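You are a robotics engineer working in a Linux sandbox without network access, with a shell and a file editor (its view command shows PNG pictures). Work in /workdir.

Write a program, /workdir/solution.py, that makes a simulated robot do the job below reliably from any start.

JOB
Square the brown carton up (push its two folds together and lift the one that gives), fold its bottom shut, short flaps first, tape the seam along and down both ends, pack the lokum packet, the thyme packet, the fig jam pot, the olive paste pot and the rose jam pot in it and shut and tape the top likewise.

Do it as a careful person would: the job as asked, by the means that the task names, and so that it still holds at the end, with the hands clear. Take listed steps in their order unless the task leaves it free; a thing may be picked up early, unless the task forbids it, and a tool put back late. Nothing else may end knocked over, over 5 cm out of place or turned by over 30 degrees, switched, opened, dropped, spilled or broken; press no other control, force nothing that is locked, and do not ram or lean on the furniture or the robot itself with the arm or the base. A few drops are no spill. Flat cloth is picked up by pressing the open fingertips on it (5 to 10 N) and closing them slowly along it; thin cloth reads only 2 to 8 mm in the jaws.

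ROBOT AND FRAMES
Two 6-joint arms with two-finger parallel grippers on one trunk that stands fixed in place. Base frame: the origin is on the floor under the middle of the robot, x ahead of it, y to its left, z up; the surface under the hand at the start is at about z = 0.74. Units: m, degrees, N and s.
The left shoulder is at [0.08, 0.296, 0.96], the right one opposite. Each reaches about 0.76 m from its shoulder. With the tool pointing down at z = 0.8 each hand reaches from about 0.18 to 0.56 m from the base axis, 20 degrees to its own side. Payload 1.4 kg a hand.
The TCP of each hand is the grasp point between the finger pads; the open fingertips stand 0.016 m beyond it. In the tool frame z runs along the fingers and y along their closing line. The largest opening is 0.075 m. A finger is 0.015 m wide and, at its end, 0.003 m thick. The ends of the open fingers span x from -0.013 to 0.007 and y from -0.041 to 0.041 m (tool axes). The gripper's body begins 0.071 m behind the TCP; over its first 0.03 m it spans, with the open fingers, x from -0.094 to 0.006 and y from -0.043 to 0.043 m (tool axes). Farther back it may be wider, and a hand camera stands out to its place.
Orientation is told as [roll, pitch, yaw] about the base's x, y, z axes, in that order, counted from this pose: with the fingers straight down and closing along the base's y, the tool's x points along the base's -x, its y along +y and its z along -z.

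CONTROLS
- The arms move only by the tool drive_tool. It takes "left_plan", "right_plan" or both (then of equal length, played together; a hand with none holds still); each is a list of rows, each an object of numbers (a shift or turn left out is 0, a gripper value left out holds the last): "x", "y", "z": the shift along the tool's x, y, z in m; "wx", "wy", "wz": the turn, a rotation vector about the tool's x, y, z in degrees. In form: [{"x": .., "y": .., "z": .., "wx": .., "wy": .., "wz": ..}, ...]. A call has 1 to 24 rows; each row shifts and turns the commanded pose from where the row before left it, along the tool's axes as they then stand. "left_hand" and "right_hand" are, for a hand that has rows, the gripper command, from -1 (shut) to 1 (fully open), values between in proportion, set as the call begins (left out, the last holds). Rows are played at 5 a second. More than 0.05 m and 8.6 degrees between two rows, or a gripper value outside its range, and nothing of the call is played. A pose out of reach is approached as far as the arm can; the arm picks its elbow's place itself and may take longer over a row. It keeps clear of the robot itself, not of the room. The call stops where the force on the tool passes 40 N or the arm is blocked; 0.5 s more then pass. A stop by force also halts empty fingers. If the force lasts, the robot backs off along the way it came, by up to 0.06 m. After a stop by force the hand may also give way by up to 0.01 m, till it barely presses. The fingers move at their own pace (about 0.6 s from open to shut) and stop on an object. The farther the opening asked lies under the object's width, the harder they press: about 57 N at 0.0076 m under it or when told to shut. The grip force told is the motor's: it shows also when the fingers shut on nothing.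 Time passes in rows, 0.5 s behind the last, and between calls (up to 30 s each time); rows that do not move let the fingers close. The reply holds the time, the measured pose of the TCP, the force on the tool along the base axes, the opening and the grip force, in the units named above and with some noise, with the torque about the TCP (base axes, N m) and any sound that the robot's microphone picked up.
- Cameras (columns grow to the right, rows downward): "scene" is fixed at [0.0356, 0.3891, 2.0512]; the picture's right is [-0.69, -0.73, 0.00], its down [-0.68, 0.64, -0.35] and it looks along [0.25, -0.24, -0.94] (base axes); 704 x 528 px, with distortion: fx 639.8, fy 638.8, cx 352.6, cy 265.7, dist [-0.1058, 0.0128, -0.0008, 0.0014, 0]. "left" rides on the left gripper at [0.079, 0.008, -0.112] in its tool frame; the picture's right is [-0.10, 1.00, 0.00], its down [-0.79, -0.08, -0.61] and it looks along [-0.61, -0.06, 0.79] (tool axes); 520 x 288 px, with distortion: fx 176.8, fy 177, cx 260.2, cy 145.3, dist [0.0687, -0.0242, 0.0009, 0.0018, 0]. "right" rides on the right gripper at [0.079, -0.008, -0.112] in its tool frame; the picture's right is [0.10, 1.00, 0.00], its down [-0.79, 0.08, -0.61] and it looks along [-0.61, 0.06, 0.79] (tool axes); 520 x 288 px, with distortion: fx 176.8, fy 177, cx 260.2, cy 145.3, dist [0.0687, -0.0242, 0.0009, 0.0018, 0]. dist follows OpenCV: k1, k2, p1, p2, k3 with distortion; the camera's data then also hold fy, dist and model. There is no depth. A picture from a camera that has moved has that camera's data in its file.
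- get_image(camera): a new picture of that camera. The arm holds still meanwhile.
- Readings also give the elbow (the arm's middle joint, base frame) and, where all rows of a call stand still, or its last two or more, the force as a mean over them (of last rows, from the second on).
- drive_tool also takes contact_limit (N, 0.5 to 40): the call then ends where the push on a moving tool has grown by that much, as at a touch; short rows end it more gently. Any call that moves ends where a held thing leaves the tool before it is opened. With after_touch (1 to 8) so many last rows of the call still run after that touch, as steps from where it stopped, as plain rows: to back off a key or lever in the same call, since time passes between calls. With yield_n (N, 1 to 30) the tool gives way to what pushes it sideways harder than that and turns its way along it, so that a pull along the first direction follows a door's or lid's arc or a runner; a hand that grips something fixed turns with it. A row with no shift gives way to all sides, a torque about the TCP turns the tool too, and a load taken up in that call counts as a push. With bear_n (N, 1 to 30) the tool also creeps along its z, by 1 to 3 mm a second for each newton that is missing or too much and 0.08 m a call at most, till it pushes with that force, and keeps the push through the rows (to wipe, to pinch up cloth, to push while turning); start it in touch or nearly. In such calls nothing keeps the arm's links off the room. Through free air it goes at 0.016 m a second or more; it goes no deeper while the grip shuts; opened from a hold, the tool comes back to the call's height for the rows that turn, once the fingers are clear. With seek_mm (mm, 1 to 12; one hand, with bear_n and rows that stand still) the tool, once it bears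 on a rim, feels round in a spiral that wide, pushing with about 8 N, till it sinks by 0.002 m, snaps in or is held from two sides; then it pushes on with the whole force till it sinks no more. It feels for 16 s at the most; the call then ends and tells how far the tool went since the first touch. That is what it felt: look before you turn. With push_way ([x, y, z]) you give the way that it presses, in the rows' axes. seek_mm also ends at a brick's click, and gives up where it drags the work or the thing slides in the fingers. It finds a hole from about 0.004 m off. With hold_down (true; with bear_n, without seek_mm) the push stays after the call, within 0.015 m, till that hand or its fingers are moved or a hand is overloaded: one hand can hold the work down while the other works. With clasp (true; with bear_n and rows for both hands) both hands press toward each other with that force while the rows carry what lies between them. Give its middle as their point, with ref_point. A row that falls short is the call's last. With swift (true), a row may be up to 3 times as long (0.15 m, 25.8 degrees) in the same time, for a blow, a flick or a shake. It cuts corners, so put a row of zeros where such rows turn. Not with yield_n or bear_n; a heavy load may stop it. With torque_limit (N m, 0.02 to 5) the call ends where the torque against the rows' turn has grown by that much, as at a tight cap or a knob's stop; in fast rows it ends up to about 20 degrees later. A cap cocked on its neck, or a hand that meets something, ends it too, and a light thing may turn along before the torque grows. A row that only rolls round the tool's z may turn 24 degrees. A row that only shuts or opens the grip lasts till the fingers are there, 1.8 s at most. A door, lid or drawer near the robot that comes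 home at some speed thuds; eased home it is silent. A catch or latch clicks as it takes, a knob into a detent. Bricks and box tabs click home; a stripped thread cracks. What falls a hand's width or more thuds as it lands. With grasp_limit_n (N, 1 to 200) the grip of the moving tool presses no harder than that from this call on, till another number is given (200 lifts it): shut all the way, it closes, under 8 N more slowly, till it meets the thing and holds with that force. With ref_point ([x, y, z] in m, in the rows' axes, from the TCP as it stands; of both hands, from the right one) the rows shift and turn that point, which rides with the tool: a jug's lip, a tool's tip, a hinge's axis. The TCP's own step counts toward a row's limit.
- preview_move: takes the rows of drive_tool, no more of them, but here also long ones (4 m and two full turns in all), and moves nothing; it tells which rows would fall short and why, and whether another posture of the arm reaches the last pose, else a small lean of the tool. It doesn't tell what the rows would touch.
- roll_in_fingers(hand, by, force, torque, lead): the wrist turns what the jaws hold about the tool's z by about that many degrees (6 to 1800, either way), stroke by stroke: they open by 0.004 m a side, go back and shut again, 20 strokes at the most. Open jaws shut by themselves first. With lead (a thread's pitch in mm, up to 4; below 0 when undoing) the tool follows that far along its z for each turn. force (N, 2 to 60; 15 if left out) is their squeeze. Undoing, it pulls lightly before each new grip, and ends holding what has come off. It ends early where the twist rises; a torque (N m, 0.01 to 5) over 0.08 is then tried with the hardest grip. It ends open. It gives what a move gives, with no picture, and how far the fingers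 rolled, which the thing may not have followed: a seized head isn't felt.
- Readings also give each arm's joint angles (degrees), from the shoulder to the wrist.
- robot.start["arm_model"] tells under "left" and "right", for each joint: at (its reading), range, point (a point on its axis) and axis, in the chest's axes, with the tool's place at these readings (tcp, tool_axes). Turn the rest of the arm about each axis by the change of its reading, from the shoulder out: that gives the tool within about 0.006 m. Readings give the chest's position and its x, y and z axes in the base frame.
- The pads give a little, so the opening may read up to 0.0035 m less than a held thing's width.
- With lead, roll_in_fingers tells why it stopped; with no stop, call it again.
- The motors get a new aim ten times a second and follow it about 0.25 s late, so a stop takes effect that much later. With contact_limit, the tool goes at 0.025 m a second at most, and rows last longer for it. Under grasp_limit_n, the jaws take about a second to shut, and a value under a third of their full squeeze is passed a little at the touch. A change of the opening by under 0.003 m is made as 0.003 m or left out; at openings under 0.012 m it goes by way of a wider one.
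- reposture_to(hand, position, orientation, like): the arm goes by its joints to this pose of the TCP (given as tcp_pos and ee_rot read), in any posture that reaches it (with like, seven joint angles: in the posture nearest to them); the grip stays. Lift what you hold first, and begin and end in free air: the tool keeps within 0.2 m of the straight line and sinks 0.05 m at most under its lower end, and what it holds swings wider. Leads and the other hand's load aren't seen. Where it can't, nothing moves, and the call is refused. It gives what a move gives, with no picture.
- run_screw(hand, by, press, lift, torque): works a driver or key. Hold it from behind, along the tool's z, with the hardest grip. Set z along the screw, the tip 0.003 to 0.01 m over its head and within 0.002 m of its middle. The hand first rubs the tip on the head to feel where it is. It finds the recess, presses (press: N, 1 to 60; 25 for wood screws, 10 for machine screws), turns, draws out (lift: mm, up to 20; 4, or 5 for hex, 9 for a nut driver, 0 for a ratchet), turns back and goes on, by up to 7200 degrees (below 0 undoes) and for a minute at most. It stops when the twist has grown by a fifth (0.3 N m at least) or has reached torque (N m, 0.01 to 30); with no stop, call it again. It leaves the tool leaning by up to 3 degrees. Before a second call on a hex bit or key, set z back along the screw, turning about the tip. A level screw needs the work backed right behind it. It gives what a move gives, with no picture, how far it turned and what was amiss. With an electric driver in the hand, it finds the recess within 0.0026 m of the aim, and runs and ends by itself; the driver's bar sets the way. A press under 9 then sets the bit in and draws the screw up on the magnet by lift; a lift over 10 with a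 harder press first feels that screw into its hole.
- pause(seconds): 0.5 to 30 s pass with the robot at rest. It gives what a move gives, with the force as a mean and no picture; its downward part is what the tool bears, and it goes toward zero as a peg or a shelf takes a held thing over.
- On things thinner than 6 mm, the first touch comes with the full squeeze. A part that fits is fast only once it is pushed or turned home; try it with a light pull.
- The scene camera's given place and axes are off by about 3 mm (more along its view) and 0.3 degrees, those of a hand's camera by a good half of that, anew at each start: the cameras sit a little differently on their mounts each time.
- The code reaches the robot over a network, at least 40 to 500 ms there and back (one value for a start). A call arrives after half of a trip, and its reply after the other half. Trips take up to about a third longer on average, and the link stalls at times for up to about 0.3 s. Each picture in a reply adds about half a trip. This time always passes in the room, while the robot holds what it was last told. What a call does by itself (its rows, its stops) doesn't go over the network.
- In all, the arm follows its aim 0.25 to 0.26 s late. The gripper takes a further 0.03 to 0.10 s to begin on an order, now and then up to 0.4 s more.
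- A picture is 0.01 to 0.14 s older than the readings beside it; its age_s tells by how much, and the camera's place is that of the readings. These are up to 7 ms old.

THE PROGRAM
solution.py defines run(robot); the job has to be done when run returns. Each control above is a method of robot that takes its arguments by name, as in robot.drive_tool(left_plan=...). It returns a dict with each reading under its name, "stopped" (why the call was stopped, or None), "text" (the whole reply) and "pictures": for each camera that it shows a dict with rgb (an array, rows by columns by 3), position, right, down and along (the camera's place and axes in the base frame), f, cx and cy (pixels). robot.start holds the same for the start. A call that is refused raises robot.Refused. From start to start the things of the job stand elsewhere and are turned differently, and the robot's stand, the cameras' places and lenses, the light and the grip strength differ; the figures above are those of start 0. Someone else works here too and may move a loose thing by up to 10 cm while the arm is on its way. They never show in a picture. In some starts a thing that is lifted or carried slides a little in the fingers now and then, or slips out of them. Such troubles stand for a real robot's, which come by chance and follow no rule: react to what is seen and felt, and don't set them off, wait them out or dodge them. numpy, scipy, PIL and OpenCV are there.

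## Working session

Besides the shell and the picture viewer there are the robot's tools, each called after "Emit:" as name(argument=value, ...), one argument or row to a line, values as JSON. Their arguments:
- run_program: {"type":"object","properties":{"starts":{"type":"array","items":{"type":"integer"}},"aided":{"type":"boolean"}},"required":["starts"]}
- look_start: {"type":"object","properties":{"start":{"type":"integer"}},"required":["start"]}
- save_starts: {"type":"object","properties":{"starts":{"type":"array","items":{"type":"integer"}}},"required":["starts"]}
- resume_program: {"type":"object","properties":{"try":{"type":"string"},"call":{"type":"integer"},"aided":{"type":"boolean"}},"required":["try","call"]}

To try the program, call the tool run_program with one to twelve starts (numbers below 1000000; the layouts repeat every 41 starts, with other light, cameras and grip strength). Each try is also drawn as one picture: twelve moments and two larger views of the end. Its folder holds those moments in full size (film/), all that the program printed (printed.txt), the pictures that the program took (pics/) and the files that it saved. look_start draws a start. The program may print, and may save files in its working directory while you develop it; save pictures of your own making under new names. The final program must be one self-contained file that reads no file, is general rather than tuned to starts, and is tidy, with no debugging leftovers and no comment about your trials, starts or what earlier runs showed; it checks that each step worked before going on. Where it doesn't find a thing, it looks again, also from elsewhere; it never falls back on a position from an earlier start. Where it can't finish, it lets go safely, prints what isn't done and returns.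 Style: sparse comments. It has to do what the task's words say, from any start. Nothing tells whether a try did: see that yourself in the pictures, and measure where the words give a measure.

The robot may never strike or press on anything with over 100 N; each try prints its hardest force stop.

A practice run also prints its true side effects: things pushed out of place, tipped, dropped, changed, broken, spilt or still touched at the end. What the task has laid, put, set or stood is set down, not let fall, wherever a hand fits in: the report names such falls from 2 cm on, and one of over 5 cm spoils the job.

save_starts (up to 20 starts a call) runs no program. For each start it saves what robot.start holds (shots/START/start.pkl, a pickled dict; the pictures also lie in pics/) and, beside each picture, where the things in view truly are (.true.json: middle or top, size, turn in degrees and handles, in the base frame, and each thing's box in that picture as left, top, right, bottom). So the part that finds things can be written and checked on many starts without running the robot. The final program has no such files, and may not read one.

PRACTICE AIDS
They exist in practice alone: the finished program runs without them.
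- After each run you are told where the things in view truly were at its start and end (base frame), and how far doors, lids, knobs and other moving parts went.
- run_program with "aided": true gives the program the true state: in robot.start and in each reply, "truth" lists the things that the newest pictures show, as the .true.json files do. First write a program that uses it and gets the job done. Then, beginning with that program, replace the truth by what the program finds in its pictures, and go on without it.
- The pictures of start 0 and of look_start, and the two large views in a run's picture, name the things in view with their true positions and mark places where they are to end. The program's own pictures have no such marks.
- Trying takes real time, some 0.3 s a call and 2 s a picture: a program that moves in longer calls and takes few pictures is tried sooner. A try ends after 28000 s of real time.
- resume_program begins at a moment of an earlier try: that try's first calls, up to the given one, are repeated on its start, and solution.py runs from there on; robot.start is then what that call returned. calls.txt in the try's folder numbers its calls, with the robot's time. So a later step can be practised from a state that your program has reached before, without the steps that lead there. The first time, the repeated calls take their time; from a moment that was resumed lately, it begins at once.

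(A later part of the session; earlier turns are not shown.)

```bash
cd /workdir; ls; wc -l *.py
```

```text
__pycache__
base.py
cal
carton.py
carton_old.py
core.py
dev.py
devjob.py
dry.py
ed.py
eyes.py
fitflat.py
harness.py
job.py
kin.py
lab.py
layouts.pkl
lg.sh
old
pics
plan.py
pn.py
poseerr.pkl
pv.py
room.py
runs
shots
sight.py
solution.py
start0
steps.py
t
t.py
table.py
truecam.py
v
work.py
   140 base.py
    57 carton.py
    31 carton_old.py
   390 core.py
    41 dev.py
    99 devjob.py
    67 dry.py
     4 ed.py
   133 eyes.py
    63 fitflat.py
    63 harness.py
   481 job.py
    26 kin.py
   121 lab.py
    97 plan.py
    17 pn.py
    20 pv.py
    97 room.py
   278 sight.py
     4 solution.py
   510 steps.py
    27 t.py
   216 table.py
    25 truecam.py
   249 work.py
  3256 total
```

```bash
cd /workdir; cat core.py carton.py plan.py
```

```text
import re
from functools import lru_cache, partial
from itertools import product

import numpy as np
import cv2
from scipy import ndimage as ndi
from scipy.optimize import least_squares
from scipy.spatial.transform import Rotation

X, Y, Z = np.eye(3)
TABLE = 0.74
SIDE = {'left': 1, 'right': -1}


class Trouble(Exception):
    pass


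def V(*a):
    return np.array(a, float)


def unit(v):
    return np.asarray(v, float) / np.linalg.norm(v)


def sind(a):
    return np.sin(np.radians(a))


def cosd(a):
    return np.cos(np.radians(a))


def wrap(a, period=360):
    return (a + period / 2) % period - period / 2


def heading(v):
    return np.degrees(np.arctan2(v[1], v[0]))


def turn(v):
    return cv2.Rodrigues(np.radians(np.asarray(v, float)))[0]


def turn_of(R):
    return Rotation.from_matrix(R).as_rotvec(degrees=True)


def rx(a):
    c, s = cosd(a), sind(a)
    return np.array([[1, 0, 0], [0, c, -s], [0, s, c]])


def ry(a):
    c, s = cosd(a), sind(a)
    return np.array([[c, 0, s], [0, 1, 0], [-s, 0, c]])


def rz(a):
    c, s = cosd(a), sind(a)
    return np.array([[c, -s, 0], [s, c, 0], [0, 0, 1]])


def axes(z, x=None, y=None):
    z = unit(z)
    if y is None:
        y = np.cross(z, x)
    y = unit(y - z * np.dot(y, z))
    return np.column_stack([np.cross(y, z), y, z])


class Pose:
    def __init__(self, p=(0, 0, 0), R=np.eye(3)):
        self.p, self.R = np.array(p, float), np.array(R, float)

    def __matmul__(self, other):
        if isinstance(other, Pose):
            return Pose(self.p + self.R @ other.p, self.R @ other.R)
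        return np.asarray(other, float) @ self.R.T + self.p

    def __add__(self, shift):
        return Pose(self.p + shift, self.R)

    def __sub__(self, shift):
        return Pose(self.p - shift, self.R)

    @property
    def yaw(self):
        return heading(self.R[:, 0])

    def inv(self):
        return Pose(-self.R.T @ self.p, self.R.T)

    def toward(self, other, t):
        return Pose(self.p + t * (other.p - self.p), self.R @ turn(t * turn_of(self.R.T @ other.R)))

    def gap(self, other):
        return np.linalg.norm(self.p - other.p), np.linalg.norm(turn_of(self.R.T @ other.R))


# ---------------------------------------------------------------- arms

DOWN = np.diag([-1.0, 1.0, -1.0])
TIP = V(-0.003, 0, 0.016)
WRIST_TO_TCP = V(0.044, 0, 0.1664)
UPPER, FORE = 0.264, V(0.245, 0, 0.06)
LOW, HIGH = V(-148, -88, 2, -88, 2, -118), V(173, 118, 175, 88, 178, 118)
STIFFNESS = V(80, 80, 80, 10, 10, 10)
FRICTION = V(0.35, 0.6, 0.45, 0.42, 0.5, 0.42)
WEIGHTS = V(14.4, 9.6, 4.6, 3.9, 7.8)
FLEX, PLAY, LAG = V(0, 0.045, 0.01, 0.27, 0.25, 0.27), V(0, 0, 0, 0.17, 0.13, 0.1), V(0.15, 0.05, 0, 0, 0.05, 0.04)
# Joint offsets, the base's tilt and shift, and the camera's turn and shift on its mount.
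ARM_SPREAD = V(0.7, 1, 1, 4, 2, 2, 0.5, 0.5, 0.012, 0.008, 0.008, 0.17, 0.17, 0.17, 0.002, 0.002, 0.002)


def leaning(azimuth, lean):
    """The tool pointing down and, by the lean, toward the azimuth, with the camera underneath."""
    return rz(azimuth) @ ry(-lean) @ DOWN


def tip_at(p, R, tip=TIP):
    return Pose(p - R @ tip, R)


def chain(hand, q):
    """The tool's pose, and each joint's point and axis."""
    s = SIDE[hand]
    A = rz(-s * q[0])
    base = V(0.06, 0.3 * s, 0.96)
    shoulder = base + 0.02 * A[:, 0]
    elbow = shoulder + A @ ry(q[1]) @ V(0, 0, UPPER)
    knuckle = elbow + A @ ry(q[1] + q[2] - 90) @ FORE
    B = A @ ry(q[1] + q[2] + q[3] - 180)
    wrist = knuckle - 0.074 * B[:, 2]
    R = B @ rx(s * (q[4] - 90)) @ rz(s * q[5]) @ DOWN
    points = np.array([base, shoulder, elbow, knuckle, wrist, wrist])
    spins = np.array([-s * Z, A[:, 1], A[:, 1], A[:, 1], s * B[:, 0], -s * R[:, 2]])
    return Pose(wrist + R @ WRIST_TO_TCP, R), points, spins


def forward(hand, q):
    return chain(hand, q)[0]


def solve(hand, pose):
    """The joint angles for a pose, and the degrees left to the nearest limit."""
    s = SIDE[hand]
    w = pose.p - pose.R @ WRIST_TO_TCP - V(0.06, 0.3 * s, 0.96)
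    swing = heading(w)
    M = rz(-swing) @ pose.R @ DOWN
    pitch = np.degrees(np.arctan2(M[0, 2], M[2, 2]))
    lean = -np.degrees(np.arcsin(np.clip(M[1, 2], -1, 1)))
    roll = np.degrees(np.arctan2(M[1, 0], M[1, 1]))
    r = np.hypot(w[0], w[1]) - 0.02 + 0.074 * sind(pitch)
    h = w[2] + 0.074 * cosd(pitch)
    d, fore = np.hypot(r, h), np.linalg.norm(FORE)

    def corner(a, b, c):
        return np.degrees(np.arccos(np.clip((a * a + b * b - c * c) / (2 * a * b), -1, 1)))

    elbow = 180 - corner(UPPER, fore, d) + heading(FORE[[0, 2]])
    shoulder = np.degrees(np.arctan2(r, h)) - corner(UPPER, d, fore)
    q = V(-s * swing, shoulder, elbow, wrap(pitch + 180 - shoulder - elbow), 90 + s * lean, s * roll)
    return q, min((q - LOW).min(), (HIGH - q).min(), (0.509 - d) * 500)


def torques(hand, q, force, at=TIP):
    pose, points, spins = chain(hand, q)
    return np.cross(spins, pose @ at - points) @ force


def own_weight(hand, q):
    pose, points, spins = chain(hand, q)
    centres = np.vstack([(points[1:4] + points[2:5]) / 2, points[4], pose @ V(-0.04, 0, -0.09)])
    levers = centres[:, None] - points
    return WEIGHTS @ (np.tri(5, 6, 1) * (spins[:, 1] * levers[..., 0] - spins[:, 0] * levers[..., 1]))


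class Aim:
    """A true pose of the tool, with the force that its point `at` is to exert."""

    def __init__(self, pose, force=(0, 0, 0), at=TIP):
        self.pose, self.force, self.at = pose, np.array(force, float), at


class Arm:
    astray = False

    def __init__(self, hand):
        self.hand = hand
        self.errors = np.zeros(len(ARM_SPREAD))
        self.foot = V(0.06, 0.3 * SIDE[hand], 0.96)
        self.base = Pose()
        self.q = self.load = None
        self.lag = np.zeros(6)
        self.aim = Aim(Pose())

    def calibrate(self, errors):
        self.errors = errors
        self.base = Pose(self.foot + errors[8:11], turn([*errors[6:8], 0])) @ Pose(-self.foot)

    def read(self, reply):
        rot = Rotation.from_euler('xyz', reply[self.hand + '_ee_rot'], degrees=True).as_matrix()
        self.said = Pose(reply[self.hand + '_tcp_pos'], rot @ DOWN)
        q = np.delete(np.array(reply[self.hand + '_joint angles'], float), 2)
        if self.q is not None:
            self.lag = np.clip(self.lag + q - self.q, -LAG, LAG)
        self.q = q
        self.width = reply[self.hand + '_gripper_width']
        self.felt = np.array(reply[self.hand + '_ft_force'])

    def solve(self, pose):
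        return solve(self.hand, self.base.inv() @ pose)[0]

    def forward(self, q):
        return self.base @ forward(self.hand, q)

    def effort(self, q, aim):
        """The joints' torques for the aim's force and for what the hand holds."""
        torque = torques(self.hand, q, aim.force, aim.at)
        return torque + torques(self.hand, q, self.load[0] * Z, self.load[1]) if self.load else torque

    def give(self, q, effort):
        """How far the links stand off the motors under load."""
        torque = own_weight(self.hand, q) - effort
        return FLEX * torque + PLAY * np.tanh(torque / 0.1)

    @property
    def joints(self):
        return self.q + self.errors[:6] - self.lag + self.give(self.q, self.effort(self.q, self.aim))

    @property
    def pose(self):
        return self.forward(self.joints)

    @property
    def tip(self):
        return self.pose @ TIP

    def rebase(self):
        """Takes the present pose as the aim."""
        self.aim = Aim(Pose())
        self.aim = Aim(self.pose)
        self.wanted = self.q.copy()

    def restart(self):
        self.rebase()
        self.sent, self.astray = self.said, False
        self.drag, self.trim = np.zeros((2, 6))

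    def lack(self, along=1):
        """The force that the hand still lacks to be at its aim."""
        pose, points, spins = chain(self.hand, self.joints)
        J = np.cross(spins, pose @ self.aim.at - points)
        miss = self.aim.pose @ self.aim.at - self.pose @ self.aim.at
        return np.linalg.solve(J.T @ (J / STIFFNESS[:, None]) + 3e-4 * np.eye(3), miss * along)

    def command(self, aim, wanted, drag):
        """The motors' pose for an aim: offsets, friction and give are allowed for."""
        true = self.solve(aim.pose)
        effort = self.effort(true, aim)
        q = true - self.errors[:6] - self.give(true, effort)
        drag = np.clip(drag + 2 * (q - wanted), -FRICTION, FRICTION)
        motors = np.clip(q + drag + self.trim + np.degrees(effort / STIFFNESS), LOW + 0.5, HIGH - 0.5)
        motors[2] = max(motors[2], 31)
        return forward(self.hand, motors), q, drag

    def room(self, pose):
        """Degrees left to the nearest limit."""
        q, room = solve(self.hand, self.base.inv() @ pose)
        q = q - self.errors[:6]
        return min(room + 3, (q - LOW).min(), (HIGH - q).min(), (q[2] - 31) / 2)


def row(a, b):
    step = a.inv() @ b
    return dict(zip(('x', 'y', 'z', 'wx', 'wy', 'wz'), map(float, np.r_[step.p, turn_of(step.R)])))


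class Rig:
    def __init__(self, robot):
        self.robot = robot
        self.arms = {hand: Arm(hand) for hand in SIDE}
        self.left, self.right = self.arms['left'], self.arms['right']
        self.take(robot.start)
        for arm in self.arms.values():
            arm.restart()

    def take(self, reply):
        self.reply = reply
        for arm in self.arms.values():
            arm.read(reply)

    def between(self, hand, a, b, t, joints):
        if joints:
            arm = self.arms[hand]
            pose = arm.forward((1 - t) * arm.solve(a.pose) + t * arm.solve(b.pose))
        else:
            pose = a.pose.toward(b.pose, t)
        return Aim(pose, a.force + t * (b.force - a.force), b.at if b.force.any() else a.at)

    def move(self, left=None, right=None, speed=0.15, spin=35, joints=False, wait=0, grip=None, **options):
        """Takes the hands through their aims, both in step. False if the robot stopped short."""
        ways = {hand: [a if isinstance(a, Aim) else Aim(a) for a in (way if isinstance(way, list) else [way])]
                for hand, way in (('left', left), ('right', right)) if way is not None}
        state = {hand: (self.arms[hand].aim, self.arms[hand].sent, self.arms[hand].wanted, self.arms[hand].drag)
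                 for hand in ways}
        steps = []
        for k in range(len(next(iter(ways.values())))):
            count = 1
            for hand, way in ways.items():
                shift, angle = state[hand][0].pose.gap(way[k].pose)
                push = np.linalg.norm(state[hand][0].force - way[k].force)
                count = max(count, int(np.ceil(max(5 * shift / speed, 5 * angle / spin, push / 3) - 1e-6)))
            for _ in range(12):
                now, part = state, []
                for i in range(1, count + 1):
                    new = {}
                    for hand, way in ways.items():
                        aim = self.between(hand, state[hand][0], way[k], i / count, joints)
                        new[hand] = (aim,) + self.arms[hand].command(aim, *now[hand][2:])
                    part.append(({hand: row(now[hand][1], new[hand][1]) for hand in ways}, new))
                    worst = max(max(now[hand][1].gap(new[hand][1]) / V(0.048, 8.4)) for hand in ways)
                    now = new
                    if worst > 1:
                        break
                else:
                    break
                count = int(count * 1.3) + 1
            else:
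                raise Trouble('the arm has no way there')
            steps += part
            state = now
        steps += [({hand: {'x': 0.0} for hand in ways}, state)] * wait
        size = int(np.ceil(len(steps) / np.ceil(len(steps) / 24)))
        for first in range(0, len(steps), size):
            part = steps[first:first + size]
            call = {hand + '_plan': [rows[hand] for rows, _ in part] for hand in ways}
            call.update({hand + '_hand': float(np.clip(width / 0.0375 - 1, -1, 1)) for hand, width in (grip or {}).items()})
            self.take(self.robot.drive_tool(**call, **options))
            if self.reply['stopped']:
                for hand in ways:
                    self.arms[hand].restart()
                return False
            short = re.findall(r'(left|right) hand out of reach\D*(\d+).*?short by ([\d.]+) m and ([\d.]+)', self.reply['text'])
            for hand in ways:
                arm = self.arms[hand]
                for _, played in part[:int(short[0][1])] if short else part:
                    before = arm.sent
                    arm.aim, arm.sent, arm.wanted, arm.drag = played[hand]
                for name, _, shift, angle in short:
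                    if name == hand:
                        length, turned = arm.sent.gap(before)
                        arm.sent = arm.sent.toward(before, min(1, (float(shift) + 0.003 * float(angle)) / (length + 0.003 * turned + 1e-9)))
                        arm.astray = True
            if short:
                return False
        return True

    def anchor(self, hand):
        """In free air: makes the motors' aim known again after a row fell short."""
        arm = self.arms[hand]
        pose = arm.said
        rot = Rotation.from_matrix(pose.R @ DOWN).as_euler('xyz', degrees=True)
        try:
            self.take(self.robot.reposture_to(hand=hand, position=pose.p.tolist(), orientation=rot.tolist(),
                                              like=np.insert(arm.q, 2, 0).tolist()))
        except self.robot.Refused:
            return
        arm.restart()
        arm.sent = pose

    def jaws(self, hand, width, force=None):
        options = {} if force is None else {'grasp_limit_n': force}
        self.move(**{hand: self.arms[hand].aim}, wait=3 if force is None else 6, grip={hand: width}, **options)
        return self.arms[hand].width

    def settle(self, *hands):
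        """In free air: takes out what is left of the joints' error."""
        for hand in hands:
            arm = self.arms[hand]
            error = arm.wanted - arm.q
            far = np.abs(error) > 0.15
            same = np.sign(error) == np.sign(arm.drag)
            arm.trim = np.clip(arm.trim + np.where(far & same, error, 0.5 * error * far), -1.5, 1.5)
            arm.drag = np.where(far, np.sign(error) * FRICTION, arm.drag)
        self.move(**{hand: self.arms[hand].aim for hand in hands}, wait=1)
from core import *

# ---------------------------------------------------------------- the carton

LONG, WIDE, WALL, CARD, FLAP, SLOT = 0.2, 0.14, 0.102, 0.0035, 0.071, 0.003
WALLS = ('front', 'far', 'back', 'near')


def on_table(x, y, yaw):
    return Pose((x, y, TABLE), rz(yaw))


def place_of(pose):
    return V(*pose.p[:2], pose.yaw)


class Carton:
    """Lying on its front wall, standing on its open lower flaps, or standing on its sealed bottom.

    Standing, its x runs from the front wall to the back wall and its y from the far wall to the near wall.
    Its state is its place, the angle between its walls, and how far each upper flap is folded in.
    """

    def __init__(self, stance, state):
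        self.stance, self.state = stance, np.array(state, float)
        self.place, self.angle = self.state[:3], self.state[3]
        self.flaps = dict(zip(WALLS, self.state[4:]))
        self.frame = on_table(*self.place)
        if stance == 'lying':
            self.pose = self.frame @ Pose((0, 0, CARD + WIDE * sind(self.angle) / 2), ry(-90))
        else:
            self.pose = self.frame + (WALL / 2 + (FLAP if stance == 'open' else 0.0015)) * Z
        self.rim = self.pose.p[2] + WALL / 2 - TABLE

    def but(self, place=None, angle=None, keep=None, **flaps):
        """The same with some changes; the wall to keep stays where it is."""
        place, angle = self.place if place is None else place, self.angle if angle is None else angle
        new = Carton(self.stance, [*place, angle, *{**self.flaps, **flaps}.values()])
        return new.but(new.place + (self.hinge(keep).p - new.hinge(keep).p) * V(1, 1, 0)) if keep else new

    def hinge(self, wall, end=1):
        """The crease of a wall's upper flap: x inward, y along it, z along the wall."""
        slant = V(sind(self.angle), -cosd(self.angle), 0)
        middle, inward = {'front': (-WIDE / 2 * slant, 0), 'far': (-LONG / 2 * Y, self.angle),
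                          'back': (WIDE / 2 * slant, 180), 'near': (LONG / 2 * Y, self.angle + 180)}[wall]
        return self.pose @ Pose(middle + end * (WALL / 2 - 0.004 * (wall in ('far', 'near'))) * Z, rz(inward))

    def plates(self):
        """Each wall with its upper and its lower flap, as poses and half sizes."""
        boxes = []
        for wall, length in zip(WALLS, (LONG, WIDE, LONG, WIDE)):
            upper, lower = self.hinge(wall), self.hinge(wall, -1)
            height, flap = np.linalg.norm(upper.p - lower.p), V(CARD / 2, length / 2 - SLOT, FLAP / 2)
            boxes += [(lower @ Pose((-CARD / 2, 0, height / 2)), V(CARD / 2, length / 2, height / 2)),
                      (upper @ Pose(R=ry(self.flaps[wall])) @ Pose((-CARD / 2, 0, FLAP / 2)), flap),
                      (lower @ Pose(R=ry(-90 * (self.stance == 'sealed'))) @ Pose((-CARD / 2, 0, -FLAP / 2)), flap)]
        return boxes
from carton import *

# ---------------------------------------------------------------- keeping clear

TRUNK = [(Pose((0.04, 0, 0.875)), V(0.112, 0.42, 0.011)), (Pose((-0.04, 0, 1.2)), V(0.04, 0.04, 0.35))]
TOP = (Pose((0.7, 0, TABLE - 0.5)), V(0.56, 1, 0.5))
FINGER = np.array([[-0.003, 0.002, 0.009, 0.008], [-0.008, 0.004, -0.008, 0.014], [-0.014, 0.007, -0.028, 0.02],
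                   [-0.008, 0.014, -0.058, 0.018], [-0.04, 0.013, -0.052, 0.02], [-0.072, 0.013, -0.064, 0.02]])
PALM = np.array([[-0.015, 0.025, -0.085, 0.022], [-0.015, -0.025, -0.085, 0.022], [-0.072, 0.025, -0.085, 0.022],
                 [-0.072, -0.025, -0.085, 0.022], [-0.044, 0, -0.115, 0.036], [-0.044, 0, -0.1664, 0.04],
                 [0.085, 0, -0.118, 0.022], [0.035, 0, -0.115, 0.018]])
LINKS = np.array([[1 - t, t, 0, 0] for t in (0.33, 0.67, 1)] + [[0, 1 - t, t, 0] for t in (0.2, 0.4, 0.6, 0.8, 1)]
                 + [[0, 0, 0.5, 0.5]])
FINGERTIPS = [0, 1, 6, 7]


def hand_balls(width):
    finger = FINGER + V(0, width / 2, 0, 0)
    return np.vstack([finger, finger * V(1, -1, 1, 1), PALM])


def placed(pose, balls):
    return np.column_stack([pose @ balls[:, :3], balls[:, 3]])


def arm_balls(arm, q, balls):
    pose, points, spins = chain(arm.hand, q)
    links = np.column_stack([LINKS @ points[1:5], np.full(len(LINKS), 0.043)])
    motor = np.append(points[4] + 0.055 * SIDE[arm.hand] * spins[4], 0.036)
    return placed(arm.base, np.vstack([placed(pose, balls), links, motor]))


def box_balls(pose, half, size=0.035):
    counts = np.ceil(half / size).astype(int)
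    grid = np.meshgrid(*[((np.arange(n) + 0.5) / n * 2 - 1) * h for n, h in zip(counts, half)])
    centres = pose @ np.column_stack([part.ravel() for part in grid])
    return np.column_stack([centres, np.full(len(centres), 0.85 * np.linalg.norm(half / counts))])


class Space:
    def __init__(self, boxes, balls=None):
        self.p = np.array([pose.p for pose, _ in boxes])
        self.R = np.array([pose.R for pose, _ in boxes])
        self.half = np.array([half for _, half in boxes])
        self.balls = balls

    def clearance(self, balls):
        """For each ball, its distance to the nearest thing."""
        over = np.abs(np.einsum('nbi,bij->nbj', balls[:, None, :3] - self.p, self.R)) - self.half
        gap = (np.linalg.norm(np.maximum(over, 0), axis=2) + np.minimum(over.max(2), 0)).min(1)
        if self.balls is not None:
            apart = np.linalg.norm(balls[:, None, :3] - self.balls[:, :3], axis=2) - self.balls[:, 3]
            gap = np.minimum(gap, apart.min(1))
        return gap - balls[:, 3]


def find_way(arm, start, goal, space, balls, margin=0.02):
    """Joint angles to pass through between two postures."""
    weight = V(1, 1, 0.8, 0.5, 0.5, 0.3)
    ends = [space.clearance(arm_balls(arm, q, balls)) for q in (start, goal)]

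    def span(a, b):
        return np.linalg.norm((a - b) * weight)

    def clear(q):
        need = margin
        for end, gap in zip((start, goal), ends):
            need = np.minimum(need, gap - 0.003 + 0.001 * span(q, end))
        return (space.clearance(arm_balls(arm, q, balls)) >= need).all()

    def free(a, b):
        steps = np.linspace(a, b, int(span(a, b) / 2.5) + 2)
        return all(clear(q) for q in np.vstack([steps[2::4], steps[::4], steps[1::2]]))

    if free(start, goal):
        return [goal]
    rng = np.random.default_rng(0)
    low, high = LOW + 6 + V(0, 0, 34, 0, 0, 0), HIGH - 6
    trees = [[[start]], [[goal]]]
    for attempt in range(1500):
        mine, other = trees[attempt % 2], trees[1 - attempt % 2]
        aim = np.clip(start + rng.random() * (goal - start) + rng.normal(0, 10 + attempt / 30, 6) / weight, low, high)
        base = min(mine, key=lambda way: span(way[-1], aim))
        q = base[-1] + (aim - base[-1]) * min(1, 25 / span(base[-1], aim))
        if not clear(q) or not free(base[-1], q):
            continue
        mine.append(base + [q])
        meet = min(other, key=lambda way: span(way[-1], q))
        if free(q, meet[-1]):
            way = mine[-1] + meet[::-1]
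            way = way[::-1] if attempt % 2 else way
            short = []
            while len(way) > 1:
                way = way[next(k for k in range(len(way) - 1, 0, -1) if k == 1 or free(way[0], way[k])):]
                short.append(way[0])
            return short
    raise Trouble(f'the {arm.hand} arm finds no free way')
```

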